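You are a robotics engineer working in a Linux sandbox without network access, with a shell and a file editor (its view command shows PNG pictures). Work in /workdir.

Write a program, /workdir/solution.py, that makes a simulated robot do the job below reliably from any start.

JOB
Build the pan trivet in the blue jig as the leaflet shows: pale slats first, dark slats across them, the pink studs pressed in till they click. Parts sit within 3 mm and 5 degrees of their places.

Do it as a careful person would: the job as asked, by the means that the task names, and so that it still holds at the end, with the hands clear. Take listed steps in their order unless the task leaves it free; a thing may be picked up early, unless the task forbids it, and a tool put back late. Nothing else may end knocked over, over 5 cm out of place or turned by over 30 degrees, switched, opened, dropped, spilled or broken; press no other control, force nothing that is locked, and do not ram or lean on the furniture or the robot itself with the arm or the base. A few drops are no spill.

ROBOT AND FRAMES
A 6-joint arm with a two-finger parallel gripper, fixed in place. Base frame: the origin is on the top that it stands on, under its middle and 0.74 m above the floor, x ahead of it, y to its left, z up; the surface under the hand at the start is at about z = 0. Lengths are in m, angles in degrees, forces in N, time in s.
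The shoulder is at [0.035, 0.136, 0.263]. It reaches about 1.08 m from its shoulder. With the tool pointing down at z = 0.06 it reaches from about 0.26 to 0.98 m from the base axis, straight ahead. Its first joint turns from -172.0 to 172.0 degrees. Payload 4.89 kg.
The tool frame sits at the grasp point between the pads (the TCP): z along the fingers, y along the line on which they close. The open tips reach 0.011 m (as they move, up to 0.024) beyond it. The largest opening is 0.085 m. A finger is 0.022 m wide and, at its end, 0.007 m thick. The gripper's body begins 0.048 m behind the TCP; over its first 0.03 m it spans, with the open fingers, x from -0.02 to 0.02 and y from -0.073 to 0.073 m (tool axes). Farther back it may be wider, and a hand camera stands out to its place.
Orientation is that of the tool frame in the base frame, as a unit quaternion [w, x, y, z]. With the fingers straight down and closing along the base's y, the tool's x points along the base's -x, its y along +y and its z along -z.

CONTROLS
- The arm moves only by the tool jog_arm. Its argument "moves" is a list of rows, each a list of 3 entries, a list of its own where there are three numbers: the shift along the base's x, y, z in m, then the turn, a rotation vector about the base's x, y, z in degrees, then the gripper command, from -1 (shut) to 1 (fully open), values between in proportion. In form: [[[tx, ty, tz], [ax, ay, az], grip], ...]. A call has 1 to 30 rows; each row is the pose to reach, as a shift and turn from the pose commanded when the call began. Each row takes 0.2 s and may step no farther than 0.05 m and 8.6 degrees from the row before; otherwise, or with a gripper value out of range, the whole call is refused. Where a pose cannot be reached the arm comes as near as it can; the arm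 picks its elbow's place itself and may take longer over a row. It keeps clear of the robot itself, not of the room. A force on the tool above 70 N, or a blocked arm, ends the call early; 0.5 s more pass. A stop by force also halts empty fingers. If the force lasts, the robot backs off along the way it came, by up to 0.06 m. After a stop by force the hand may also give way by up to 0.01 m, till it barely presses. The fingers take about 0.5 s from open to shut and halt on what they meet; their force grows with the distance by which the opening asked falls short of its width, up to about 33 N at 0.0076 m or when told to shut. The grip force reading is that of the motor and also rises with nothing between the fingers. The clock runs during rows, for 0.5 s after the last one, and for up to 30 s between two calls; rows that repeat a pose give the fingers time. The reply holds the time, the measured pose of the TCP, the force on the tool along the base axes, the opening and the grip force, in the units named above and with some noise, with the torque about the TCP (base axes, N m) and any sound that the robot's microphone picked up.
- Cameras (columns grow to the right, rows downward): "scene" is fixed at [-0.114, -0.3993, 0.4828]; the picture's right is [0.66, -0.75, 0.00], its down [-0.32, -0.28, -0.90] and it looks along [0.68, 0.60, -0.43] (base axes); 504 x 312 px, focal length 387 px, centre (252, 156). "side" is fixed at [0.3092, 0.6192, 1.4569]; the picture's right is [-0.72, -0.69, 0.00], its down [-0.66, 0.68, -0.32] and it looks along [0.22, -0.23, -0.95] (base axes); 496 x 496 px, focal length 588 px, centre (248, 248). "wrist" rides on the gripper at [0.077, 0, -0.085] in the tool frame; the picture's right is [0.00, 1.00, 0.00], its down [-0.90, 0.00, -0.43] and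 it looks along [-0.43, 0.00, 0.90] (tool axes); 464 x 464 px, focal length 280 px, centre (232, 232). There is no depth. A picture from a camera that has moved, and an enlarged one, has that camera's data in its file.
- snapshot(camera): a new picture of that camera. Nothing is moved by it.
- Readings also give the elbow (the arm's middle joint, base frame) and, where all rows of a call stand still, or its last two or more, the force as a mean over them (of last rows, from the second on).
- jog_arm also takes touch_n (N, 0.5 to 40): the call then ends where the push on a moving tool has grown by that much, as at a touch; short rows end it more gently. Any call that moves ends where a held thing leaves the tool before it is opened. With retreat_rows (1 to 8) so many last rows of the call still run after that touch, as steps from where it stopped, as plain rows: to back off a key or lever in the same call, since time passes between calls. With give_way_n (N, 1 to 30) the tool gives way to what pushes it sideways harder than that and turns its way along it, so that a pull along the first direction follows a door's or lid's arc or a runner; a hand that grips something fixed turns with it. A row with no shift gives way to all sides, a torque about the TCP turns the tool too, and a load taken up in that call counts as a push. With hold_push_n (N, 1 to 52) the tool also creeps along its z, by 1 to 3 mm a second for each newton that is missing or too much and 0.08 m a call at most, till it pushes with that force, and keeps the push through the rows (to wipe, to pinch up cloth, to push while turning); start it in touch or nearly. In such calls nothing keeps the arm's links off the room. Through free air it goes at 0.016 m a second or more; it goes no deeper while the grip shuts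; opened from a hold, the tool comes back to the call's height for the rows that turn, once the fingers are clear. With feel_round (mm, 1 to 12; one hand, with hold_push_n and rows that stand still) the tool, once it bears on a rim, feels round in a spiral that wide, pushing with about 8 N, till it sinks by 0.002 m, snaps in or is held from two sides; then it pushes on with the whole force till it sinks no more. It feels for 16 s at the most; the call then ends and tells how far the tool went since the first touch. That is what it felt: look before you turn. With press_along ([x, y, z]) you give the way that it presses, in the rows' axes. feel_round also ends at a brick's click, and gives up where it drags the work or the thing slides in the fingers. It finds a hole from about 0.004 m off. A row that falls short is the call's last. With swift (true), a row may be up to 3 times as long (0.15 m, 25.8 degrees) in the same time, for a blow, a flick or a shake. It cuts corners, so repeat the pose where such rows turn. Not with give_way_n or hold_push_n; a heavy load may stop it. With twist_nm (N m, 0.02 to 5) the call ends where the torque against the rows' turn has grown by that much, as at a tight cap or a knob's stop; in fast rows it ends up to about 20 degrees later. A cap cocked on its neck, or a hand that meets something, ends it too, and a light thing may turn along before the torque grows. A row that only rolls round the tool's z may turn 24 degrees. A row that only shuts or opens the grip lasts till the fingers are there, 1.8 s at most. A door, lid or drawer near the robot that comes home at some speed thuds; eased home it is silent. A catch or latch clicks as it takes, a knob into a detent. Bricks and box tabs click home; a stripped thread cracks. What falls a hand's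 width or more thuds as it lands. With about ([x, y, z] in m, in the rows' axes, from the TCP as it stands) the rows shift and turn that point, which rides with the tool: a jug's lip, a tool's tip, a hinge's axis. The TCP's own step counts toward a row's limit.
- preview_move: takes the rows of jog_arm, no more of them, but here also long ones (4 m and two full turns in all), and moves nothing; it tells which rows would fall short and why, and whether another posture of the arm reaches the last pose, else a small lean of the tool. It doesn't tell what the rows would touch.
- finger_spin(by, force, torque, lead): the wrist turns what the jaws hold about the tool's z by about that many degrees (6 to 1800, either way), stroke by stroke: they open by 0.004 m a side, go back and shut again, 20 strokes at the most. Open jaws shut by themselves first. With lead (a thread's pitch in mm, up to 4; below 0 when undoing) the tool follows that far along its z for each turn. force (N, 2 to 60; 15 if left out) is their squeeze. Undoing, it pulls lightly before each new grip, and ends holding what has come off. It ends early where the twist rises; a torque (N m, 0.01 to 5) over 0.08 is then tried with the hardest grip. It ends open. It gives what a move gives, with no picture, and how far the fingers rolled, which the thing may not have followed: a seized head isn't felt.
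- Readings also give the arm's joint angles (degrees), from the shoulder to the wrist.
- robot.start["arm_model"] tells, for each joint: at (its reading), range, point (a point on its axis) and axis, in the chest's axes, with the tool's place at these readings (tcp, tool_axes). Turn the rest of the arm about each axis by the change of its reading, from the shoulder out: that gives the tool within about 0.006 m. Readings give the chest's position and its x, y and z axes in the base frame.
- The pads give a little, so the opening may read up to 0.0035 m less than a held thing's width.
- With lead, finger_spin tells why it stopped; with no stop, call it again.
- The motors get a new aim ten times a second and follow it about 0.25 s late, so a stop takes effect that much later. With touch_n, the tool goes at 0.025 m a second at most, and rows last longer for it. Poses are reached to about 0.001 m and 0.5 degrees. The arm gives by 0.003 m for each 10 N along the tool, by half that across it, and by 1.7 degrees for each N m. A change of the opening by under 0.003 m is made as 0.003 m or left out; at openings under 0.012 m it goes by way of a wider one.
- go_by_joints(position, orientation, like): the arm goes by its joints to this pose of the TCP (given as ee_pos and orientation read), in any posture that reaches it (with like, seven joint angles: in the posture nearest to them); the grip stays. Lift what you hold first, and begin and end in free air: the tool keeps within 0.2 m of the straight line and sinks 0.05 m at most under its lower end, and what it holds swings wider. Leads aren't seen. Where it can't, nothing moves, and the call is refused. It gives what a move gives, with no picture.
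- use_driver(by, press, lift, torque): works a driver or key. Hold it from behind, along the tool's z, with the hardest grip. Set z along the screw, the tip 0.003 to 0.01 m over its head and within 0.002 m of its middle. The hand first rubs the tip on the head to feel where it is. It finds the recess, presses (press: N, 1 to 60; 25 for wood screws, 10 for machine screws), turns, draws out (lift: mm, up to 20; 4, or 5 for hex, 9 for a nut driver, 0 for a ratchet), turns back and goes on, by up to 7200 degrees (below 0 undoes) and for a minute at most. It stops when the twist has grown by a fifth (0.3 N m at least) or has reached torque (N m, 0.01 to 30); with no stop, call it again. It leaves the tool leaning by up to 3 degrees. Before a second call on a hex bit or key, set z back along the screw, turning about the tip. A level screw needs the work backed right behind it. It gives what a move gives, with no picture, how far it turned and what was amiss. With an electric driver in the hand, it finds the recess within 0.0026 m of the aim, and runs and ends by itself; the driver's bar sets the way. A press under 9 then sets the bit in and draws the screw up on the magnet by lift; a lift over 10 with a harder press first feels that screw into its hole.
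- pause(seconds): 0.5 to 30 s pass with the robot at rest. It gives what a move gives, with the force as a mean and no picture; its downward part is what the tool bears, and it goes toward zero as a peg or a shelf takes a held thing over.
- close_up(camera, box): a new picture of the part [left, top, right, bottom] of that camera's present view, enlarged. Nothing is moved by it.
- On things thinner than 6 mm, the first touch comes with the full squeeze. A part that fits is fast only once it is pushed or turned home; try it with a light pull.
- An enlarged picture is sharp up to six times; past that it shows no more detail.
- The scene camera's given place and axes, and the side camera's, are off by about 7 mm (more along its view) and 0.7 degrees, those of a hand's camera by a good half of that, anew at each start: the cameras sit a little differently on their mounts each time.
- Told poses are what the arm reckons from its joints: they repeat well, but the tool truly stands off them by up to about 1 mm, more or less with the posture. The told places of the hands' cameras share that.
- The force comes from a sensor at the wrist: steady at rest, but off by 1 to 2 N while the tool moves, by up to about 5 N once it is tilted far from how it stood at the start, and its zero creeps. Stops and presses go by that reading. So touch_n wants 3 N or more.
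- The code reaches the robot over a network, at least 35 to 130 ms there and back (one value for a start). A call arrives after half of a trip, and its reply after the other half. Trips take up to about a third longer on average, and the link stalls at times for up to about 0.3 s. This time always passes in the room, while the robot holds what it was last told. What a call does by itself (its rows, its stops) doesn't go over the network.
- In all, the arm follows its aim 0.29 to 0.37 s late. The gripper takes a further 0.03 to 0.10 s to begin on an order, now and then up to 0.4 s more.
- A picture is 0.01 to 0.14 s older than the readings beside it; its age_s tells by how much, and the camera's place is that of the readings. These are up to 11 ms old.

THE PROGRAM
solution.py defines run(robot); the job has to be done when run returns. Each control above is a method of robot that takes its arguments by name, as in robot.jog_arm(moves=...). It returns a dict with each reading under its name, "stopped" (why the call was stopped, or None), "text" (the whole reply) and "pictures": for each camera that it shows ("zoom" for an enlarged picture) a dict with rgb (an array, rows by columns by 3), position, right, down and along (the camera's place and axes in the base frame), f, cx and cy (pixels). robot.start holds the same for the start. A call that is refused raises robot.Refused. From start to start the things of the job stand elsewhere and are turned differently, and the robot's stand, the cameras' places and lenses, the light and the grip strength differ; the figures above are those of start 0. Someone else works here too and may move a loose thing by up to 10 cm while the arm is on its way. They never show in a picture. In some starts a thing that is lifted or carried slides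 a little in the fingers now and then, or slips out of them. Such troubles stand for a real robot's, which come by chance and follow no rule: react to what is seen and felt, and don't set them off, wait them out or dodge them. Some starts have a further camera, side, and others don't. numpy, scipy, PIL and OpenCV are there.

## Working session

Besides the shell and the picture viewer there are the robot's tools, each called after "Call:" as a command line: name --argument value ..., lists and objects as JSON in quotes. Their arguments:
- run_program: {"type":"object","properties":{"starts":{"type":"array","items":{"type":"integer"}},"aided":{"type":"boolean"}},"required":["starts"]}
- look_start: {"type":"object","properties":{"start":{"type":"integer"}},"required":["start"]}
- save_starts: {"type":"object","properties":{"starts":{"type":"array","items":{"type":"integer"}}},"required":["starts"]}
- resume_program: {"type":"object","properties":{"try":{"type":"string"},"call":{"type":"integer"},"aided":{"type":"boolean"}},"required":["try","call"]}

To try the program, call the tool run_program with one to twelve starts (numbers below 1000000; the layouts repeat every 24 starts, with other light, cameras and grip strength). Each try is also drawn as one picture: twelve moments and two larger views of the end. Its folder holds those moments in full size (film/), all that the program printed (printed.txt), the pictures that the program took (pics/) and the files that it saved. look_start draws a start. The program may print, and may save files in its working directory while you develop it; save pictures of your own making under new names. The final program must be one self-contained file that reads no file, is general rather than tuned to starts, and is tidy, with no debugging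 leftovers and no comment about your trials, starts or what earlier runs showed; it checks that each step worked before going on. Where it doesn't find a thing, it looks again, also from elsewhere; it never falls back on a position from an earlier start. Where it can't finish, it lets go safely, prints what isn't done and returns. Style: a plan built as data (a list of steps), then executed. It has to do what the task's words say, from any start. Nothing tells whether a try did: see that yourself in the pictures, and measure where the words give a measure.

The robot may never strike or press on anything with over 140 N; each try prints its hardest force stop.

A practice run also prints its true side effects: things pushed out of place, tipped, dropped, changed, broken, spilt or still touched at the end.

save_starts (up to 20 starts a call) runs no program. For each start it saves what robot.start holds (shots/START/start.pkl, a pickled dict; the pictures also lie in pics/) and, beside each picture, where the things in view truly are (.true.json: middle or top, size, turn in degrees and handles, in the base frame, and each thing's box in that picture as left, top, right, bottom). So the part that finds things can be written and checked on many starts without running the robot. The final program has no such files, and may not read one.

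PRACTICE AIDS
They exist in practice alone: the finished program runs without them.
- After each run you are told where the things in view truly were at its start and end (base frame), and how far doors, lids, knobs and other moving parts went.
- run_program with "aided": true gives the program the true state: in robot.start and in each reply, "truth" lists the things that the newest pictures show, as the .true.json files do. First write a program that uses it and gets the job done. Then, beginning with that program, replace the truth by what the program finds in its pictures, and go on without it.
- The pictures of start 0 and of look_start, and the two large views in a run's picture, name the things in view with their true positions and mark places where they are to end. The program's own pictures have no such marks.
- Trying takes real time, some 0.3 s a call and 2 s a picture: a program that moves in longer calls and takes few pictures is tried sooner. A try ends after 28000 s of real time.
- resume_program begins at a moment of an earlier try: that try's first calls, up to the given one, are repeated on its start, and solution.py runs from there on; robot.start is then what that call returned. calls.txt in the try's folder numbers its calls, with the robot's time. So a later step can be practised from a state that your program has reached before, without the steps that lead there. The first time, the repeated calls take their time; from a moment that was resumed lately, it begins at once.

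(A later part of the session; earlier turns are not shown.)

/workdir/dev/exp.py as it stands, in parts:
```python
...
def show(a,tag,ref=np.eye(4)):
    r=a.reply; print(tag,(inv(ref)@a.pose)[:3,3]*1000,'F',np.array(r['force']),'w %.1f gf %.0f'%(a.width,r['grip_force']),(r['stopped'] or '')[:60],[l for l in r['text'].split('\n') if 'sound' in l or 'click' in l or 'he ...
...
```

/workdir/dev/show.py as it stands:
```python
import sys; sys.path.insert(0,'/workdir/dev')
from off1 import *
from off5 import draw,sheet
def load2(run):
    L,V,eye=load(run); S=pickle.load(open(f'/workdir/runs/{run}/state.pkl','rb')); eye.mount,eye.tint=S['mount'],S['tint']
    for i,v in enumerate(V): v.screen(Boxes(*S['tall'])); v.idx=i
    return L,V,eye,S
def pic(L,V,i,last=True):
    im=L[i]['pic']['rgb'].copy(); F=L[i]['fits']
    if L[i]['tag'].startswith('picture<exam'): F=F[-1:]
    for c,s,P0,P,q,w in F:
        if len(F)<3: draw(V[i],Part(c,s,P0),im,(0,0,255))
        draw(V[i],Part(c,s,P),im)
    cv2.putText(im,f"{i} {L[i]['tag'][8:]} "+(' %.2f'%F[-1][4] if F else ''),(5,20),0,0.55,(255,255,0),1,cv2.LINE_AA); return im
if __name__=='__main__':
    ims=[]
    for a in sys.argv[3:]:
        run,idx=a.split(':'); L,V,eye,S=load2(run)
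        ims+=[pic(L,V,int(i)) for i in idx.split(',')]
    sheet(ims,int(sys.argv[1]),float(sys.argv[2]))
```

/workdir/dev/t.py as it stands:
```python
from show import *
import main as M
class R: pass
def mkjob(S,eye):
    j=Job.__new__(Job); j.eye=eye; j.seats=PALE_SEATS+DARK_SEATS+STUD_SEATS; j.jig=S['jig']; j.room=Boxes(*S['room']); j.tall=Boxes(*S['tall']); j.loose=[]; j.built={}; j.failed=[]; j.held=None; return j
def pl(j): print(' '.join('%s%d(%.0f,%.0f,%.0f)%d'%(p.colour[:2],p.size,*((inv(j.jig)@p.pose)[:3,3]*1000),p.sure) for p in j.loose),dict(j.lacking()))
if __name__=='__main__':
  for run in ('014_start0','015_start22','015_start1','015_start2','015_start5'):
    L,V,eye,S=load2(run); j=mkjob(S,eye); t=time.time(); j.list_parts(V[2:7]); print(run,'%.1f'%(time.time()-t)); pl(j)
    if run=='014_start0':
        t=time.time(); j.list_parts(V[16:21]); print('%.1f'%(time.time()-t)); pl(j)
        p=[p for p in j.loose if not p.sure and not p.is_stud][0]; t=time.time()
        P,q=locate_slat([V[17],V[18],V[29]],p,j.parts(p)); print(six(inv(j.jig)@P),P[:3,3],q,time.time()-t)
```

Call:
run_program --starts '[0,22,1,2]'

```text
start 0: the program ran to its end; ended at 1158 s after 702 calls; force stops 0; side effects: none; picture: runs/016_start0/film.png
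truly, at the start (base frame, m): long pale slat middle [0.787, 0.313, 0.011], turned -51.0 degrees; short pale slat middle [0.819, 0.356, 0.011], turned -47.0 degrees; long pale slat middle [0.859, 0.379, 0.011], turned -49.0 degrees; long pale slat middle [0.843, 0.603, 0.011], turned 141.0 degrees; short pale slat middle [0.903, 0.441, 0.011], turned -24.0 degrees; short dark slat middle [0.525, 0.074, 0.011], turned -50.0 degrees; long dark slat middle [0.511, 0.019, 0.011], turned -48.0 degrees; long dark slat middle [0.489, -0.028, 0.011], turned -40.0 degrees; short dark slat middle [0.405, -0.024, 0.011], turned -54.0 degrees; long dark slat middle [0.363, -0.058, 0.011], turned -50.0 degrees; silicone stud middle [0.742, 0.58, 0.008], turned -143.0 degrees; silicone stud middle [0.631, 0.467, 0.008], turned -47.0 degrees; silicone stud middle [0.78, 0.256, 0.008], turned 166.0 degrees; silicone stud middle [0.576, 0.337, 0.008], turned 177.0 degrees; silicone stud middle [0.379, 0.082, 0.008], turned 103.0 degrees; silicone stud middle [0.356, -0.164, 0.008], turned -13.0 degrees
truly, at the end (base frame, m): long pale slat middle [0.626, 0.223, 0.023], turned -135.0 degrees; short pale slat middle [0.683, 0.166, 0.023], turned -135.0 degrees; long pale slat middle [0.655, 0.194, 0.023], turned -135.0 degrees; long pale slat middle [0.598, 0.251, 0.023], turned 45.0 degrees; short pale slat middle [0.57, 0.279, 0.023], turned -135.0 degrees; short dark slat middle [0.57, 0.166, 0.023], turned -44.0 degrees; long dark slat middle [0.627, 0.223, 0.023], turned -45.0 degrees; long dark slat middle [0.598, 0.194, 0.023], turned -45.0 degrees; short dark slat middle [0.683, 0.28, 0.023], turned -45.0 degrees; long dark slat middle [0.655, 0.251, 0.023], turned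 -45.0 degrees; silicone stud middle [0.742, 0.58, 0.008], turned -143.0 degrees; silicone stud middle [0.696, 0.207, 0.039], turned -151.0 degrees; silicone stud middle [0.67, 0.18, 0.035], turned -98.0 degrees; silicone stud middle [0.64, 0.152, 0.035], turned 146.0 degrees; silicone stud middle [0.379, 0.082, 0.008], turned 103.0 degrees; silicone stud middle [0.356, -0.164, 0.008], turned -13.0 degrees
lay the long dark slat at (-40, 0): the part in the hand does not look as it should
/workdir/dev/hooks.py:43: RuntimeWarning: invalid value encountered in arccos
  else: say('    choose',part.colour,'open',p.opening,'lean %.0f/%.0f'%(np.degrees(np.arccos(-p.tool[2,2])),np.degrees(np.arccos(np.clip(-(p.goal@p.grasp)[2,2],-1,1)))),'camup %.1f'%p.tool[2,0],'tip',place(p.grasp,np.array([0,0,.0237]))*1000,'t%.1f'%(time.time()-t))
press in the stud at (40, 60): the stud's pin does not find the hole
press in the stud at (-40, 60): the stud does not stand in its hole
press in the stud at (-40, 60): the part is not where it was
press in the stud at (-40, 60): the part is not where it was
press in the stud at (-40, 60): the part is not where it was
press in the stud at (-40, 60): the part is not where it was
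press in the stud at (-40, 60): the part is not where it was
press in the stud at (0, -60): the part is not where it was
press in the stud at (0, -60): the part is not where it was
press in the stud at (0, -60): the part is not where it was
press in the stud at (0, -60): the part is not where it was
press in the stud at (0, -60): the part is not where it was
press in the stud at (0, -60): the part is not where it was
press in the stud at (40, -60): the part is not where it was
press in the stud at (40, -60): the part is not where it was
press in the stud at (40, -60): the part is not where it was
press in the stud at (40, -60): the part is not where it was
press in the stud at (40, -60): the part is not where it was
press in the stud at (40, -60): the part is not where it was
press in the stud at (-40, -60): the part is not where it was
press in the stud at (-40, -60): the part is not where it was
press in the stud at (-40, -60): the part is not where it was
press in the stud at (-40, -60): the part is not where it was
press in the stud at (-40, -60): the part is not where it was
press in the stud at (-40, -60): the part is not where it was
not done: press in the stud at (-40, 60); press in the stud at (0, -60); press in the stud at (40, -60); press in the stud at (-40, -60)

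start 22: the program ran to its end; ended at 538 s after 281 calls; force stops 0; side effects: none; picture: runs/016_start22/film.png
truly, at the start (base frame, m): long pale slat middle [0.538, -0.003, 0.011], turned 41.0 degrees; short pale slat middle [0.439, -0.041, 0.011], turned 45.0 degrees; long pale slat middle [0.447, 0.06, 0.011], turned 43.0 degrees; long pale slat middle [0.395, 0.073, 0.011], turned 46.0 degrees; short pale slat middle [0.374, 0.17, 0.011], turned -130.0 degrees; short dark slat middle [0.702, -0.302, 0.011], turned 36.0 degrees; long dark slat middle [0.782, -0.315, 0.011], turned 47.0 degrees; long dark slat middle [0.832, -0.336, 0.011], turned 38.0 degrees; short dark slat middle [0.827, -0.41, 0.011], turned 45.0 degrees; long dark slat middle [0.917, -0.378, 0.011], turned 43.0 degrees; silicone stud middle [0.164, 0.099, 0.008], turned 91.0 degrees; silicone stud middle [0.505, 0.035, 0.008], turned 15.0 degrees; silicone stud middle [0.53, -0.349, 0.008], turned 177.0 degrees; silicone stud middle [0.637, -0.024, 0.008], turned 174.0 degrees; silicone stud middle [0.704, -0.442, 0.013], turned -45.0 degrees; silicone stud middle [0.92, -0.457, 0.008], turned -40.0 degrees
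truly, at the end (base frame, m): long pale slat middle [0.59, -0.188, 0.023], turned -45.0 degrees; short pale slat middle [0.647, -0.131, 0.023], turned -45.0 degrees; long pale slat middle [0.619, -0.159, 0.023], turned -46.0 degrees; long pale slat middle [0.562, -0.216, 0.023], turned -45.0 degrees; short pale slat middle [0.534, -0.244, 0.023], turned 135.0 degrees; short dark slat middle [0.646, -0.245, 0.023], turned 45.0 degrees; long dark slat middle [0.59, -0.188, 0.023], turned 45.0 degrees; long dark slat middle [0.618, -0.216, 0.023], turned 45.0 degrees; short dark slat middle [0.534, -0.131, 0.023], turned 45.0 degrees; long dark slat middle [0.562, -0.159, 0.023], turned 45.0 degrees; silicone stud middle [0.164, 0.099, 0.008], turned 91.0 degrees; silicone stud middle [0.505, 0.035, 0.008], turned 15.0 degrees; silicone stud middle [0.661, -0.174, 0.036], turned -148.0 degrees; silicone stud middle [0.633, -0.145, 0.035], turned 100.0 degrees; silicone stud middle [0.62, -0.184, 0.029], turned 145.0 degrees; silicone stud middle [0.92, -0.457, 0.008], turned -40.0 degrees
press in the stud at (40, 60): the stud does not stand in its hole
press in the stud at (40, 60): the part in the hand does not look as it should
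find the loose parts: there is no spot to put the part down
find the loose parts: there is no spot to put the part down
find the loose parts: there is no spot to put the part down
find the loose parts: there is no spot to put the part down
find the loose parts: there is no spot to put the part down
find the loose parts: there is no spot to put the part down
find the loose parts: there is no spot to put the part down
find the loose parts: there is no spot to put the part down
find the loose parts: there is no spot to put the part down
find the loose parts: there is no spot to put the part down
find the loose parts: there is no spot to put the part down
find the loose parts: there is no spot to put the part down
not done: find the loose parts; press in the stud at (40, 60); press in the stud at (-40, 60); press in the stud at (0, -60); press in the stud at (40, -60); press in the stud at (-40, -60); check the trivet

start 1: the program ran to its end; ended at 1177 s after 662 calls; force stops 0; side effects: none; picture: runs/016_start1/film.png
truly, at the start (base frame, m): long pale slat middle [0.483, -0.053, 0.011], turned 57.0 degrees; short pale slat middle [0.402, -0.038, 0.011], turned 45.0 degrees; long pale slat middle [0.396, 0.007, 0.011], turned 45.0 degrees; long pale slat middle [0.382, 0.044, 0.011], turned 47.0 degrees; short pale slat middle [0.329, 0.132, 0.011], turned -62.0 degrees; short dark slat middle [0.664, -0.336, 0.011], turned 45.0 degrees; long dark slat middle [0.783, -0.313, 0.011], turned 37.0 degrees; long dark slat middle [0.832, -0.345, 0.011], turned 40.0 degrees; short dark slat middle [0.792, -0.445, 0.011], turned 45.0 degrees; long dark slat middle [0.838, -0.458, 0.011], turned 43.0 degrees; silicone stud middle [0.2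, -0.086, 0.008], turned -18.0 degrees; silicone stud middle [0.327, -0.097, 0.008], turned -22.0 degrees; silicone stud middle [0.403, -0.314, 0.008], turned 126.0 degrees; silicone stud middle [0.668, -0.389, 0.008], turned -35.0 degrees; silicone stud middle [0.66, -0.503, 0.008], turned 76.0 degrees; silicone stud middle [0.918, -0.438, 0.008], turned 158.0 degrees
truly, at the end (base frame, m): long pale slat middle [0.556, -0.223, 0.023], turned -45.0 degrees; short pale slat middle [0.612, -0.166, 0.023], turned -45.0 degrees; long pale slat middle [0.584, -0.195, 0.023], turned 135.0 degrees; long pale slat middle [0.527, -0.251, 0.023], turned 135.0 degrees; short pale slat middle [0.499, -0.279, 0.023], turned -45.0 degrees; short dark slat middle [0.612, -0.28, 0.023], turned 45.0 degrees; long dark slat middle [0.556, -0.223, 0.023], turned 45.0 degrees; long dark slat middle [0.584, -0.252, 0.023], turned 45.0 degrees; short dark slat middle [0.499, -0.166, 0.023], turned 45.0 degrees; long dark slat middle [0.528, -0.194, 0.023], turned 45.0 degrees; silicone stud middle [0.542, -0.294, 0.035], turned -126.0 degrees; silicone stud middle [0.571, -0.152, 0.035], turned -122.0 degrees; silicone stud middle [0.627, -0.209, 0.035], turned -145.0 degrees; silicone stud middle [0.599, -0.18, 0.035], turned -170.0 degrees; silicone stud middle [0.514, -0.265, 0.035], turned 43.0 degrees; silicone stud middle [0.486, -0.237, 0.035], turned -102.0 degrees
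lay the short dark slat at (-80, 0): the fingers did not close on the part
press in the stud at (0, 60): the stud's pin does not find the hole
press in the stud at (0, 60): the stud's pin does not find the hole
press in the stud at (40, 60): the stud's pin does not find the hole
press in the stud at (40, 60): the stud's pin does not find the hole
find the loose parts: the arm fell short
the trivet is built

start 2: the program ran to its end; ended at 1019 s after 587 calls; force stops 0; side effects: none; picture: runs/016_start2/film.png
truly, at the start (base frame, m): long pale slat middle [0.497, -0.061, 0.011], turned 42.0 degrees; short pale slat middle [0.483, -0.012, 0.011], turned 42.0 degrees; long pale slat middle [0.422, 0.047, 0.011], turned 43.0 degrees; long pale slat middle [0.396, 0.078, 0.011], turned 45.0 degrees; short pale slat middle [0.301, 0.097, 0.011], turned 42.0 degrees; short dark slat middle [0.773, -0.213, 0.011], turned 35.0 degrees; long dark slat middle [0.804, -0.314, 0.011], turned 46.0 degrees; long dark slat middle [0.82, -0.347, 0.011], turned 45.0 degrees; short dark slat middle [0.822, -0.427, 0.011], turned 49.0 degrees; long dark slat middle [0.957, -0.405, 0.011], turned 53.0 degrees; silicone stud middle [0.336, -0.074, 0.013], turned -45.0 degrees; silicone stud middle [0.391, -0.215, 0.008], turned 60.0 degrees; silicone stud middle [0.447, -0.249, 0.008], turned 111.0 degrees; silicone stud middle [0.66, -0.466, 0.008], turned -60.0 degrees; silicone stud middle [0.806, -0.506, 0.008], turned 147.0 degrees; leaflet middle [0.709, 0.084, 0.133], turned -43.0 degrees
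truly, at the end (base frame, m): long pale slat middle [0.591, -0.187, 0.023], turned -45.0 degrees; short pale slat middle [0.647, -0.131, 0.023], turned -46.0 degrees; long pale slat middle [0.619, -0.159, 0.023], turned 135.0 degrees; long pale slat middle [0.562, -0.216, 0.023], turned -45.0 degrees; short pale slat middle [0.534, -0.244, 0.023], turned -45.0 degrees; short dark slat middle [0.646, -0.244, 0.023], turned 45.0 degrees; long dark slat middle [0.591, -0.187, 0.023], turned 45.0 degrees; long dark slat middle [0.618, -0.216, 0.023], turned 45.0 degrees; short dark slat middle [0.535, -0.131, 0.023], turned 45.0 degrees; long dark slat middle [0.562, -0.159, 0.023], turned 45.0 degrees; silicone stud middle [0.573, -0.259, 0.039], turned -146.0 degrees; silicone stud middle [0.336, -0.074, 0.013], turned -45.0 degrees; silicone stud middle [0.661, -0.174, 0.035], turned 120.0 degrees; silicone stud middle [0.634, -0.145, 0.035], turned 113.0 degrees; silicone stud middle [0.605, -0.117, 0.035], turned -124.0 degrees; silicone stud middle [0.549, -0.23, 0.035], turned -170.0 degrees
press in the stud at (40, 60): the stud does not stand in its hole
find the loose parts: the arm fell short
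press in the stud at (40, 60): the part in the hand does not look as it should
press in the stud at (40, -60): the stud does not stand in its hole
press in the stud at (40, -60): the part is not where it was
press in the stud at (40, -60): the part is not where it was
press in the stud at (40, -60): the part is not where it was
press in the stud at (40, -60): the part is not where it was
press in the stud at (40, -60): the part is not where it was
press in the stud at (-40, -60): no part for it can be taken
press in the stud at (-40, -60): the part is not where it was
press in the stud at (-40, -60): the part is not where it was
press in the stud at (-40, -60): no part for it can be taken
press in the stud at (-40, -60): the part is not where it was
press in the stud at (-40, -60): the fingers did not close on the part
not done: press in the stud at (40, -60); press in the stud at (-40, -60)
```

```bash
cd /workdir
sed -n '/STEP check the dark/,$p' runs/016_start22/trace.txt | cut -c1-170 | head -90
```

```text
STEP check the dark slats t391 real291 call 196
STEP press in the stud at (0, 60) t399 real297 call 200
    track 39 settle_stud<examine<fetch pink 0 d [ 0.  -0.   0.   0.1 -0.  -0. ] q1.00 at [-84.  147.4   7.5]
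    examined 39 ('pink', 0) [ -84.   147.4    7.5 -104.6  -37.3 -104.5] z [ 1.  0. -0.] True
    choose pink open 30 lean 30/60 camup 0.5 tip [-0.8  0.   6. ] t0.0
    track 40 take<fetch<press_in_stud pink 0 d [ 0.   0.2  0.5 -0.2  0.1 -0. ] q0.93 at [-83.6 147.5   7.6]
    choose pink open 30 lean 30/60 camup 0.5 tip [-0.8  0.   6. ] t0.0
    t410 take<fetch<press_in_stud err [0.3 0.3 0.4] F [-0.2 -0.7 -0.1] w29.9  
    t412 grip<take<fetch err [-0.1  0.  -0.1] F [-0.1 -0.5  0.2] w13.9  
    track 41 look_in_hand<lower_stud<press_in_stud pink 0 d [-0.2 -0.2 -0.2  0.1 -0.9 -0. ] q0.67 at [ 0.7 59.8 47.6]
    t424 lower_stud<press_in_stud<carry_out err [ 0.2 -0.2  3.6] F [-1.2  0.   2.6] w15.0 stopped in row 8: the force on the tool changed by as much as was aske 
    track 42 look_in_hand<lower_stud<press_in_stud pink 0 d [-0.2 -0.  -0.   0.1 -0.8 -0. ] q0.73 at [ 1.5 59.5 48.4]
    t429 lower_stud<press_in_stud<carry_out err [ 0.2 -0.5  4.2] F [-1.   1.7  5.7] w15.0 stopped in row 8: the force on the tool changed by as much as was aske 
    track 43 look_in_hand<lower_stud<press_in_stud pink 0 d [-0.3 -0.1 -0.   0.1 -0.8 -0. ] q0.70 at [ 0.7 58.9 47.2]
    t434 lower_stud<press_in_stud<carry_out err [0.7 0.2 3.9] F [-0.2  0.3  3.7] w15.0 stopped in row 9: the force on the tool changed by as much as was aske 
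    track 44 look_in_hand<lower_stud<press_in_stud pink 0 d [ 0.2 -0.   0.   0.1  0.4 -0. ] q0.68 at [ 1.8 58.7 48.2]
    t439 lower_stud<press_in_stud<carry_out err [ 0.  -0.4 -0.1] F [-1.   0.4  2.7] w15.0  
    t441 grip<let_go<press_in_stud err [0. 0. 0.] F [-1.2  0.4  2.7] w24.5  
    track 45 press_in_stud<carry_out<run pink 0 d [-1.2 -0.7  1.  -0.4  0.2  0.3] q1.00 at [-0.3 59.1 36.1]
    t451 touch_top<press_in_stud<carry_out err [1.2 0.4 9.4] F [-0.5  0.2  1.1] w0.0 stopped in row 13: the force on the tool changed by as much as was ask 
    t456 rise<press_in_stud<carry_out err [-0.2  0.   1.9] F [-2.5  1.8 19.4] w0.0   snap
STEP press in the stud at (40, 60) t458 real347 call 235
    track 46 settle_stud<examine<fetch pink 0 d [-0.   0.   0.  -0.  -0.1  0. ] q1.00 at [  70.4 -158.1    7.5]
    examined 46 ('pink', 0) [  70.4 -158.1    7.5 -102.8  -39.6 -102.7] z [ 1.  0. -0.] True
    choose pink open 30 lean 45/45 camup -0.7 tip [1.5 0.  4.3] t0.0
    track 47 take<fetch<press_in_stud pink 0 d [-0.2 -0.  -0.8 -0.1  0.1  0. ] q1.00 at [  69.9 -158.5    7.3]
    choose pink open 30 lean 45/45 camup -0.7 tip [1.5 0.  4.3] t0.0
    t468 take<fetch<press_in_stud err [0.5 0.  0.7] F [ 0.1 -0.2  0.1] w29.9  
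    t470 grip<take<fetch err [0.  0.1 0. ] F [ 0.1 -0.2  0.2] w14.3  
    track 48 look_in_hand<lower_stud<press_in_stud pink 0 d [ 0.1  0.1 -2.3  0.1 -2.5 -0. ] q0.87 at [41.6 59.9 45.2]
    t482 lower_stud<press_in_stud<carry_out err [-0.   0.   2.8] F [ 0.8  1.8 -0.8] w14.3 stopped in row 12: the force on the tool changed by as much as was ask 
    t484 grip<let_go<press_in_stud err [0. 0. 0.] F [ 0.5  2.  -0.6] w23.5  
    track 49 press_in_stud<carry_out<run pink 0 d [-0.5 -3.5  0.7  2.9 -0.5 -0.3] q0.50 at [40.5 56.2 35.7]
TROUBLE the stud does not stand in its hole call 252
STEP find the loose parts t488 real371 call 252
    parts [50, 51, 52, 53, 54] pi0(261,-100,17)0 pi0(-218,95,7)0 pi0(42,55,39)0 pi0(423,42,7)0 pi0(-504,-100,7)0
STEP press in the stud at (40, 60) t506 real382 call 263
    track 55 settle_stud<examine<fetch pink 0 d [ 1.  -0.9 -0.1  0.  -0.   1.4] q0.57 at [40.9 55.6 44.1]
    examined 55 ('pink', 0) [ 41.3  54.4  68.5 169.  -56.5   7.8] z [ 0.1  0.  -1. ] False
    choose None pink [41.3 54.4 68.5]
    choose None pink [41.3 54.4 68.5]
    track 56 settle_stud<examine<fetch pink 0 d [-0.1  0.   0.6  0.   0.   0.2] q1.00 at [ 260.4 -100.4   12.6]
    examined 56 ('pink', 0) [ 260.4 -100.4   12.6    0.1   -0.   153.1] z [0. 0. 1.] True
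    choose pink open 30 lean 0/0 camup 0.0 tip [0. 0. 2.] t0.2
    track 57 take<fetch<press_in_stud pink 0 d [ 0.  -0.  -0.2  0.   0.2  0.2] q1.00 at [ 260.4 -100.4   12.4]
    choose pink open 30 lean 0/0 camup -0.0 tip [0. 0. 2.] t0.3
    t521 take<fetch<press_in_stud err [0.2 0.2 0.9] F [-0.4  0.1  0.3] w29.9  
    t522 grip<take<fetch err [0.  0.  0.1] F [-0.6  0.1  0.6] w14.3  
    track 58 look_in_hand<lower_stud<press_in_stud pink 0 d [ 0.  0.  0. -0. -0. -0.] q0.00 at [43.2 60.5 53.1]
TROUBLE the part in the hand does not look as it should call 276
STEP find the loose parts t529 real401 call 276
TROUBLE there is no spot to put the part down call 277
STEP find the loose parts t530 real402 call 277
TROUBLE there is no spot to put the part down call 277
STEP find the loose parts t530 real402 call 277
TROUBLE there is no spot to put the part down call 277
STEP find the loose parts t530 real402 call 277
TROUBLE there is no spot to put the part down call 277
STEP find the loose parts t530 real402 call 277
TROUBLE there is no spot to put the part down call 277
STEP find the loose parts t530 real403 call 277
TROUBLE there is no spot to put the part down call 277
STEP find the loose parts t530 real403 call 277
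TROUBLE there is no spot to put the part down call 277
STEP find the loose parts t530 real403 call 277
TROUBLE there is no spot to put the part down call 277
STEP find the loose parts t530 real403 call 277
TROUBLE there is no spot to put the part down call 277
STEP find the loose parts t530 real403 call 277
TROUBLE there is no spot to put the part down call 277
STEP find the loose parts t530 real403 call 277
TROUBLE there is no spot to put the part down call 277
STEP find the loose parts t530 real403 call 277
TROUBLE there is no spot to put the part down call 277
    t534 withdraw<run err [ 0.4 -0.2 80.1] F [-0.3 -0.1  0.6] w14.3 stopped in row 9: the force on the tool changed by as much as was aske 
    t536 grip<let_go<withdraw err [0. 0. 0.] F [-0.4  0.  -0.4] w22.8  
END t538 real409 mount [ 3.5  2.8 -2.2 -0.3  0.   0.1]
```

```bash
cd /workdir; grep -h "TRAVEL" runs/016_start*/trace.txt | cut -c1-900
```

```text
    TRAVEL the arm fell short goal [245.8 200.  329.9 139.  -77.1  15.9] is [250.1 198.1 330.7 139.3 -76.8  15.9] ang 0.3 q [ 35.3 -21.9 123.8  88.1 108.8 -84.4] time_s: 846.6 | ee_pos: [0.2501, 0.1981, 0.3307] | orientation: [0.175, 0.858, -0.473, 0.098] | force: [1.0, 0.3, -0.4] | ft_torque: [-0.12, 0.14, -0.05] | gripper_width: 0.0853 | grip_force: 0.0 | joint angles: [34.6, -21.9, 0.0, 123.8, 88.4, 109.0, -85.5] | elbow: [-0.0749, -0.0838, 0.657] | out of reach, approached as far as the arm can: row 1 (row 1: the arm would meet the robot's body; short by 0.005 m and 0.0 degrees) | joints allow a turn about the tool's z of: [260.0, -90.0] | chest position: [-0.0001, 0.0, 0.2629] | chest axes: [[1.0, 0.0, 0.0], [0.0, 1.0, 0.0], [0.0, 0.0, 1.0]]
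    TRAVEL the arm fell short goal [244.8 230.4 329.8 149.2 -58.5  19.7] is [263.6 228.9 336.8 149.1 -59.1  19.3] ang 0.5 q [ 41.8 -20.  123.5  92.6 110.6 -93.4] time_s: 487.1 | ee_pos: [0.2636, 0.2289, 0.3368] | orientation: [0.16, 0.911, -0.361, 0.118] | force: [0.6, -0.7, -0.2] | ft_torque: [0.09, 0.07, -0.01] | gripper_width: 0.0848 | grip_force: 0.1 | joint angles: [39.3, -19.0, 0.0, 122.0, 93.0, 110.7, -95.7] | elbow: [-0.052, -0.0821, 0.6651] | out of reach, approached as far as the arm can: row 1 (row 1: the arm would meet the robot's body; short by 0.02 m and 0.0 degrees) | joints allow a turn about the tool's z of: [270.0, -80.0] | chest position: [0.0001, 0.0001, 0.2629] | chest axes: [[1.0, 0.0, 0.0], [0.0, 1.0, 0.0], [0.0, 0.0, 1.0]]
```

```bash
cd /workdir; python3 dev/show.py 4 0.75 016_start22:40,41,42,43,44,45,47,48,49,55,57,58
```

```text
(no output)
```

View /workdir/dev/a.png

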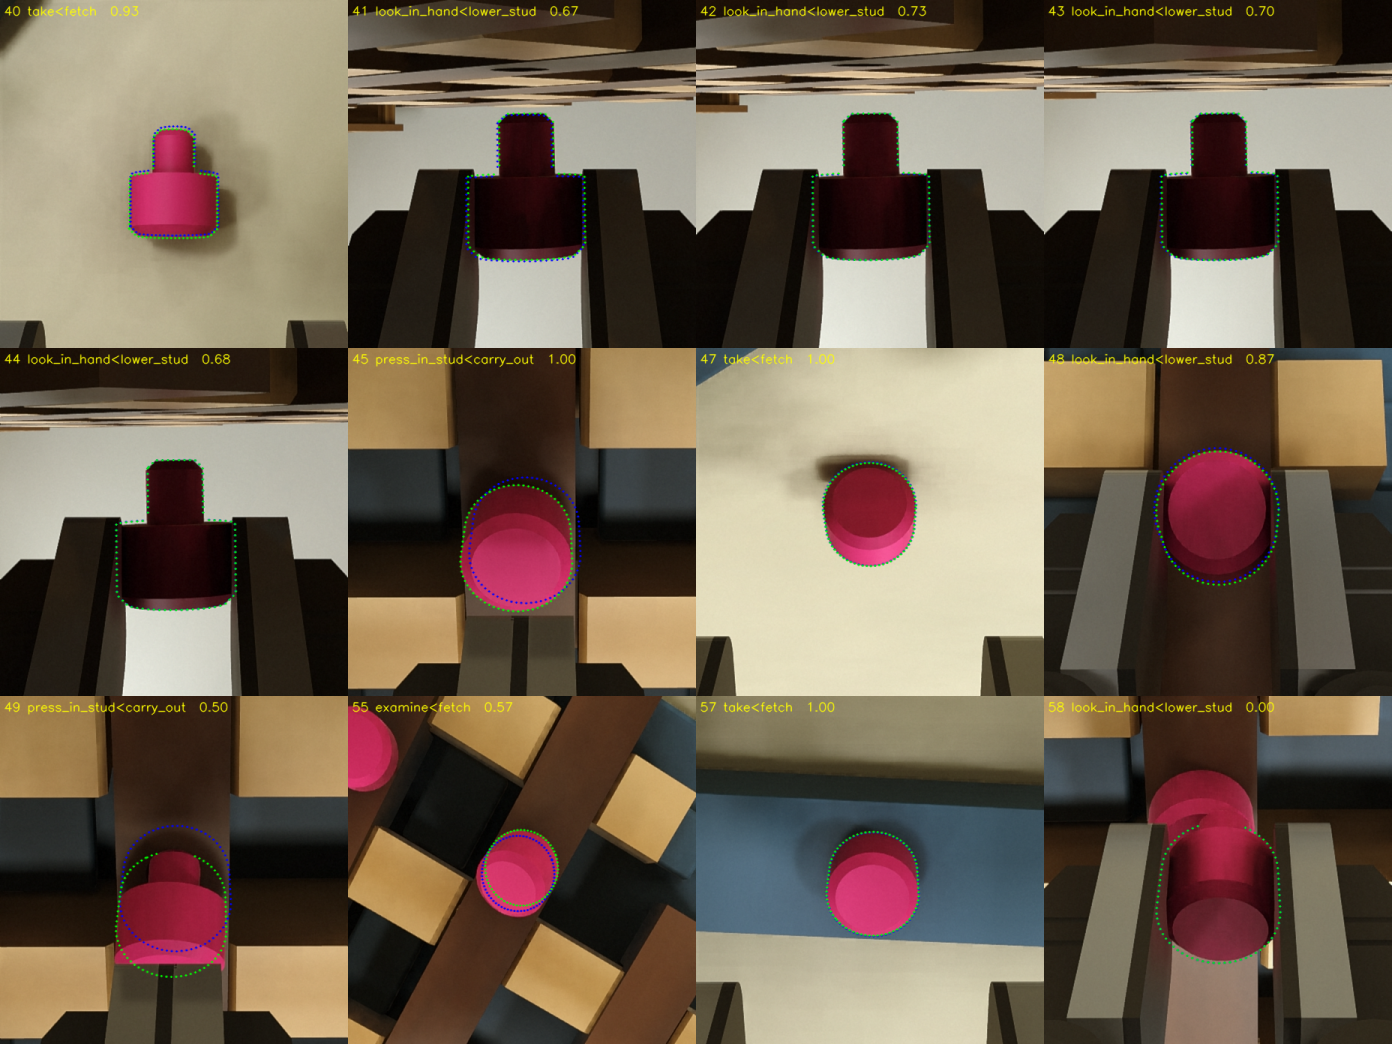

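```bash
cd /workdir; for s in 0 1 2; do echo == $s; sed -n '/STEP check the dark/,$p' runs/016_start$s/trace.txt | grep -E "look_in_hand|lower_stud<|press_in_stud<carry_out<run pink|TROUBLE|choose pink|snap" | uniq | head -$((s==1?75:32)) | sed -e 's/<press_in_stud//g; s/<carry_out//; s/stopped in row.*/STOP/; s/look_in_hand<lower_stud/HAND/; s/pink 0//' | cut -c1-100 | awk '!/choose/ || NR==1 || p!~/choose/ {print} {p=$0}'; done
```

```text
== 0
    choose pink open 30 lean nan/0 camup -0.0 tip [-2.  -5.5  5.3] t0.3
    track 49 look_in_hand<put_down<restage  d [ 0.1  0.4  0.  -0.2 -0.5 -1.1] q0.87 at [-200.5   61.
    choose pink open 30 lean 45/45 camup -0.7 tip [1.5 0.  4.3] t0.0
    track 52 HAND  d [-0.3 -0.5 -3.   0.1 -2.3 -0. ] q0.53 at [-1.7 60.3 44.2]
    t492 lower_stud err [-0.1 -0.   0.1] F [-1.  -0.6  1.2] w14.7  
    track 53 press_in_stud<run  d [0.4 0.1 0.7 1.  0.2 0.1] q1.00 at [-0.7 60.6 35.8]
    t509 rise err [-0.6  0.3  1.9] F [-7.6  0.  26.7] w0.0   snap
    choose pink open 30 lean 0/0 camup -0.0 tip [-5.  -4.2 -1.2] t0.2
    track 56 look_in_hand<put_down<restage  d [-0.9  0.9  1.4 -0.3  3.6 -3.4] q0.76 at [ -41.4 -179.
    choose pink open 30 lean 45/45 camup 0.7 tip [1.5 0.  4.3] t0.0
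    track 59 HAND  d [-1.   0.1 -0.3  0.4  2.5 -0.1] q0.78 at [39.9 62.8 47.8]
    t555 lower_stud err [0.  0.7 4.4] F [ 0. -1. -1.] w14.1 STOP
    track 60 HAND  d [-0.2 -0.  -0.1  0.1  0.2 -0. ] q0.79 at [40.2 62.7 47.8]
    t560 lower_stud err [0.1 0.6 4.3] F [ 0.1 -1.4 -0.8] w14.1 STOP
    track 61 HAND  d [ 0.1 -0.   0.   0.1 -0.2 -0. ] q0.79 at [40.4 60.9 47.7]
    t565 lower_stud err [ 0.1 -0.1  2.9] F [-0.8 -0.8 -1.4] w14.1 STOP
    track 62 HAND  d [-0.  -0.   0.   0.1 -0.1 -0. ] q0.82 at [39.7 62.6 49.1]
    t570 lower_stud err [ 0.9 -0.1  2.7] F [-0.2 -1.4 -0.9] w14.1 STOP
    track 63 HAND  d [-0.  -0.  -0.   0.  -0.1 -0. ] q0.81 at [41.5 60.2 48.6]
    t574 lower_stud err [ 0.7 -0.1  4.2] F [-0.6 -1.4 -0.8] w14.1 STOP
    track 64 HAND  d [ 0.1  0.   0.   0.   0.1 -0. ] q0.83 at [37.9 60.3 47.7]
    t579 lower_stud err [ 0.3 -0.2  4.3] F [-0.1 -0.9 -0.4] w14.1 STOP
    track 65 HAND  d [-0.1 -0.  -0.   0.  -0.  -0. ] q0.81 at [40.1 58.2 47.6]
    t584 lower_stud err [-0.5  0.2  3.9] F [-0.7 -0.7 -0.9] w14.1 STOP
TROUBLE the stud's pin does not find the hole call 320
    choose pink open 30 lean 45/45 camup 0.7 tip [1.5 0.  4.3] t0.0
    track 73 HAND  d [-0.6  0.6 -0.3  0.1  0.6 -0. ] q0.94 at [41.2 61.3 47.5]
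    t642 lower_stud err [-0.8 -0.3  0.2] F [-0.1 -0.8 -1.2] w14.7  
    track 74 press_in_stud<run  d [ 0.6 -1.4  0.7  0.9  0.2 -0.2] q1.00 at [40.5 59.4 35.7]
    t658 rise err [-0.3  0.1  2.1] F [-6.1  0.6 25.8] w0.0   snap
    choose pink open 30 lean 45/45 camup -0.7 tip [1.5 0.  4.3] t0.0
== 1
    choose pink open 30 lean 30/60 camup -0.5 tip [-0.8  0.   6. ] t0.0
    track 53 HAND  d [ 0.4  0.2 -0.1 -0.1 -0.3  0. ] q0.87 at [ 0.7 60.5 47.2]
    t485 lower_stud err [0.2 0.4 2.2] F [-0.3  0.6 -0.8] w15.0 STOP
    track 54 HAND  d [ 0.   0.  -0.  -0.  -0.3  0. ] q0.81 at [ 0.2 60.8 48. ]
    t490 lower_stud err [0.2 0.1 2.4] F [-0.3  0.6 -0.4] w15.0 STOP
    track 55 HAND  d [-0.  -0.  -0.1 -0.  -0.3 -0. ] q0.85 at [ 0.7 58.9 48.5]
    t495 lower_stud err [ 0.7 -0.6  3.2] F [0.2 0.7 0.5] w15.0 STOP
    track 56 HAND  d [ 0.  0.  0. -0.  0. -0.] q0.83 at [-0.7 61.6 47.9]
    t500 lower_stud err [ 0.  -0.3  3. ] F [-0.4  1.4  1. ] w15.0 STOP
    track 57 HAND  d [ 0.  -0.   0.  -0.  -0.3 -0. ] q0.81 at [ 2.8 59.6 47.5]
    t504 lower_stud err [-0.5 -0.2  3.1] F [-0.5  0.7  0.4] w15.0 STOP
    track 58 HAND  d [-0.1  0.  -0.1 -0.  -0.1  0. ] q0.83 at [-1.8 59.6 47.8]
    t509 lower_stud err [-0.  -0.3  3.4] F [0.5 1.7 0. ] w15.0 STOP
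    track 59 HAND  d [ 0.  -0.   0.   0.  -0.1 -0. ] q0.83 at [ 1.2 56.8 47.9]
    t513 lower_stud err [-0.  -0.   3.2] F [-0.1  1.2  0.3] w15.0 STOP
TROUBLE the stud's pin does not find the hole call 272
    choose pink open 30 lean 30/60 camup -0.5 tip [-0.8  0.   6. ] t0.0
    track 67 HAND  d [ 0.3 -0.4  0.1  0.3  1.2 -0.1] q0.74 at [-0.  59.3 47.6]
    t574 lower_stud err [-0.1  0.9  3.6] F [1.2 1.2 2.3] w15.0 STOP
    track 68 HAND  d [ 0.1  0.   0.3  0.2  0.8 -0.1] q0.79 at [-0.4 60.7 47.7]
    t578 lower_stud err [-0.2 -0.6  4.6] F [0.3 1.8 0.5] w15.0 STOP
    track 69 HAND  d [-0.  -0.  -0.   0.1  0.3 -0. ] q0.75 at [-0.1 59.1 48.7]
    t583 lower_stud err [-0.6  0.2  4. ] F [0.9 1.5 0. ] w15.0 STOP
    track 70 HAND  d [-0.   0.  -0.2  0.1 -0.8 -0. ] q0.72 at [ 0.4 62.3 48.1]
    t588 lower_stud err [-0.4 -0.2  4. ] F [0.4 1.  0.5] w15.0 STOP
    track 71 HAND  d [ 0.1  0.   0.2  0.2  0.3 -0. ] q0.78 at [ 1.7 59.7 48.3]
    t592 lower_stud err [-0.4  0.   4.5] F [1.  1.3 0.4] w15.0 STOP
    track 72 HAND  d [-0.   0.  -0.   0.1 -0.1 -0. ] q0.75 at [-1.8 60.1 48.9]
    t596 lower_stud err [-0.4 -0.6  4.6] F [0.5 1.4 1.6] w15.0 STOP
    track 73 HAND  d [-0.  -0.  -0.1  0.1 -0.2 -0. ] q0.78 at [-0.3 57.3 48.3]
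    t601 lower_stud err [0.4 0.1 4.5] F [0.9 0.1 0.8] w15.0 STOP
TROUBLE the stud's pin does not find the hole call 326
    choose pink open 30 lean 30/60 camup -0.5 tip [-0.8  0.   6. ] t0.0
    track 81 HAND  d [ 0.3  0.3 -0.   0.2  0.6 -0.1] q0.80 at [ 0.  59.9 48.5]
    t663 lower_stud err [-0.5 -0.4  0.3] F [ 0.6  1.1 -0.1] w15.0  
    track 82 press_in_stud<run  d [ 0.1  0.2  0.2 -0.   0.2  1.4] q0.99 at [ 0.4 60.3 35.2]
    t682 rise err [-0.5  0.2  2.1] F [-5.6  4.3 25.6] w0.0   snap
    choose pink open 30 lean 45/45 camup 0.7 tip [1.5 0.  4.3] t0.0
    track 85 HAND  d [-2.1  0.8 -0.7  0.3  0.5 -0.1] q0.85 at [42.1 62.9 46.9]
    t706 lower_stud err [0.4 0.2 2.4] F [0.5 0.7 0.7] w14.3 STOP
    track 86 HAND  d [-0.1  0.  -0.   0.2  0.1 -0. ] q0.83 at [41.  61.1 48.1]
    t711 lower_stud err [-0.4  0.4  3.5] F [0.3 1.4 1.2] w14.3 STOP
    track 87 HAND  d [-0.1 -0.  -0.   0.2 -0.  -0. ] q0.85 at [40.5 58.8 47.2]
    t715 lower_stud err [0.1 0.3 2.3] F [0.4 1.  1.1] w14.3 STOP
    track 88 HAND  d [ 0.  -0.   0.   0.1  0.  -0. ] q0.84 at [41.1 62.6 48.3]
    t720 lower_stud err [ 0.1 -0.2  3.5] F [1.1 1.7 0.7] w14.3 STOP
    track 89 HAND  d [-0.4 -0.  -0.1  0.2  1.4 -0.1] q0.82 at [42.9 60.8 48.1]
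    t725 lower_stud err [0.5 0.5 2.8] F [0.8 1.  1.2] w14.3 STOP
    track 90 HAND  d [ 0.2  0.   0.1 -0.  -1.   0. ] q0.87 at [40.  60.4 47.8]
    t730 lower_stud err [-0.2  0.2  3.3] F [1.4 0.6 0.7] w14.3 STOP
    track 91 HAND  d [-0.1 -0.  -0.   0.1  0.6 -0. ] q0.83 at [40.5 57.3 47.6]
    t735 lower_stud err [ 0.1 -0.6  3.3] F [0.2 1.3 0. ] w14.3 STOP
TROUBLE the stud's pin does not find the hole call 404
    choose pink open 30 lean 45/45 camup 0.7 tip [1.5 0.  4.3] t0.0
    track 99 HAND  d [-1.4 -1.  -0.5  0.   1.7 -0. ] q0.85 at [39.9 61.6 47. ]
    t789 lower_stud err [-0.2  0.3  3. ] F [0.1 1.7 0.7] w14.3 STOP
    track 100 HAND  d [ 0.9 -0.   0.2  0.4 -0.8 -0.1] q0.91 at [40.8 60.  49.2]
    t794 lower_stud err [0.1 0.1 3.3] F [0.1 1.1 1.1] w15.0 STOP
    track 101 HAND  d [ 0.1 -0.   0.   0.2 -0.3 -0.1] q0.89 at [41.1 59.  48.4]
    t799 lower_stud err [-0.2 -0.2  4.2] F [1.  0.7 1.4] w15.0 STOP
    track 102 HAND  d [-0.  -0.  -0.   0.1 -0.  -0. ] q0.87 at [40.8 62.1 48.1]
    t804 lower_stud err [-0.2 -0.2  4.1] F [0.9 0.8 0.5] w15.0 STOP
    track 103 HAND  d [-0.  -0.   0.   0.1  0.  -0. ] q0.86 at [42.2 60.2 48.1]
    t808 lower_stud err [-0.1 -0.   4.3] F [1.1 0.7 1. ] w15.0 STOP
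    track 104 HAND  d [ 0. -0.  0.  0. -0. -0.] q0.88 at [39.6 60.1 47.9]
    t813 lower_stud err [-0.1  0.   4.2] F [0.8 1.7 1.3] w15.0 STOP
    track 105 HAND  d [-0. -0. -0. -0. -0.  0.] q0.86 at [40.8 57.6 47.8]
    t818 lower_stud err [-0.4 -0.1  4.1] F [0.7 0.8 0.5] w15.0 STOP
TROUBLE the stud's pin does not find the hole call 459
TROUBLE the arm fell short call 475
    choose pink open 30 lean 45/45 camup 0.7 tip [1.5 0.  4.3] t0.0
    track 117 HAND  d [-0.8 -0.2 -0.6  0.2  0.8 -0. ] q0.91 at [39.9 61.4 47.3]
    t893 lower_stud err [-0.4 -0.2 -0.4] F [0.9 0.9 0.7] w15.0  
    track 118 press_in_stud<run  d [-0.2 -1.3  0.3  1.  -0.  -0.6] q1.00 at [40.7 59.3 35.3]
    t909 rise err [-0.4  0.   1.9] F [-7.5  5.2 26.9] w0.0   snap
== 2
    choose pink open 30 lean 45/45 camup -0.7 tip [1.5 0.  4.3] t0.1
    track 46 HAND  d [-1.1  0.2 -1.  -0.1  7.2  0. ] q0.79 at [ 0.6 59.7 47.1]
    t417 lower_stud err [ 0.3 -0.4  4.5] F [ 0.7 -2.1  0.6] w14.8 STOP
    track 47 HAND  d [ 0.3  0.   0.2  0.  -2.2 -0. ] q0.80 at [-0.2 59.8 48.9]
    t421 lower_stud err [0.4 0.3 4.9] F [ 0.8 -1.9  0.1] w14.8 STOP
    track 48 HAND  d [ 0.3  0.1  0.8  0.1 -1.  -0. ] q0.56 at [-1.2 60.7 49.4]
    t426 lower_stud err [ 0.5  0.5 -0.1] F [ 0.9 -1.7  1. ] w14.8  
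    track 49 press_in_stud<run  d [1.1 0.4 0.5 0.3 0.5 0.3] q1.00 at [ 0.9 60.5 35.5]
    t442 rise err [0.1 0.1 2.2] F [-8.5  3.2 26.6] w0.0   snap
    choose pink open 30 lean 45/45 camup -0.7 tip [1.5 0.  4.3] t0.0
    track 52 HAND  d [-1.3  0.4 -6.4 -0.5  2.5  0.2] q0.59 at [41.6 59.2 41.8]
    t467 lower_stud err [-0.1 -0.3  1. ] F [ 1.3 -1.7  1. ] w14.4 STOP
    track 53 press_in_stud<run  d [ 0.9 -3.3  4.1 26.2 12.9 12.5] q0.63 at [41.7 56.4 39.1]
TROUBLE the stud does not stand in its hole call 268
TROUBLE the arm fell short call 279
    choose pink open 30 lean 38/52 camup -0.6 tip [0.5 0.  5.2] t0.0
    track 66 HAND  d [ 0. -0.  0. -0. -0. -0.] q0.00 at [42.2 60.4 52.1]
TROUBLE the part in the hand does not look as it should call 303
    track 73 press_in_stud<run  d [-0.2 -0.5  0.5 -0.1  0.  -0.5] q1.00 at [40.7 59.3 35.5]
    t577 rise err [0.2 0.3 1.9] F [-3.1  3.  25.9] w0.0   snap
    choose pink open 30 lean 38/52 camup -0.6 tip [0.5 0.  5.2] t0.0
    track 77 HAND  d [ 0.   0.1 -1.9 -0.  -0.9 -0. ] q0.92 at [-39.4  59.6  46.9]
    t606 lower_stud err [-0.1  0.1  3.4] F [-0.9  1.3 -2.1] w14.4 STOP
    track 78 press_in_stud<run  d [ 0.1 -0.2  0.7 -0.3  0.3  0.3] q1.00 at [-40.1  60.   35.7]
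    t620 rise err [-0.2  0.2  1.9] F [-2.9  1.  20.6] w0.0   snap
    choose pink open 30 lean 0/0 camup 0.0 tip [-2. -0.  3.] t0.5
    track 81 look_in_hand<put_down<restage  d [-1.8  0.6 -1.3 -0.   0.2 -0. ] q0.92 at [280.9  18.6 
    choose pink open 30 lean 38/52 camup -0.6 tip [0.5 0.  5.2] t0.0
```

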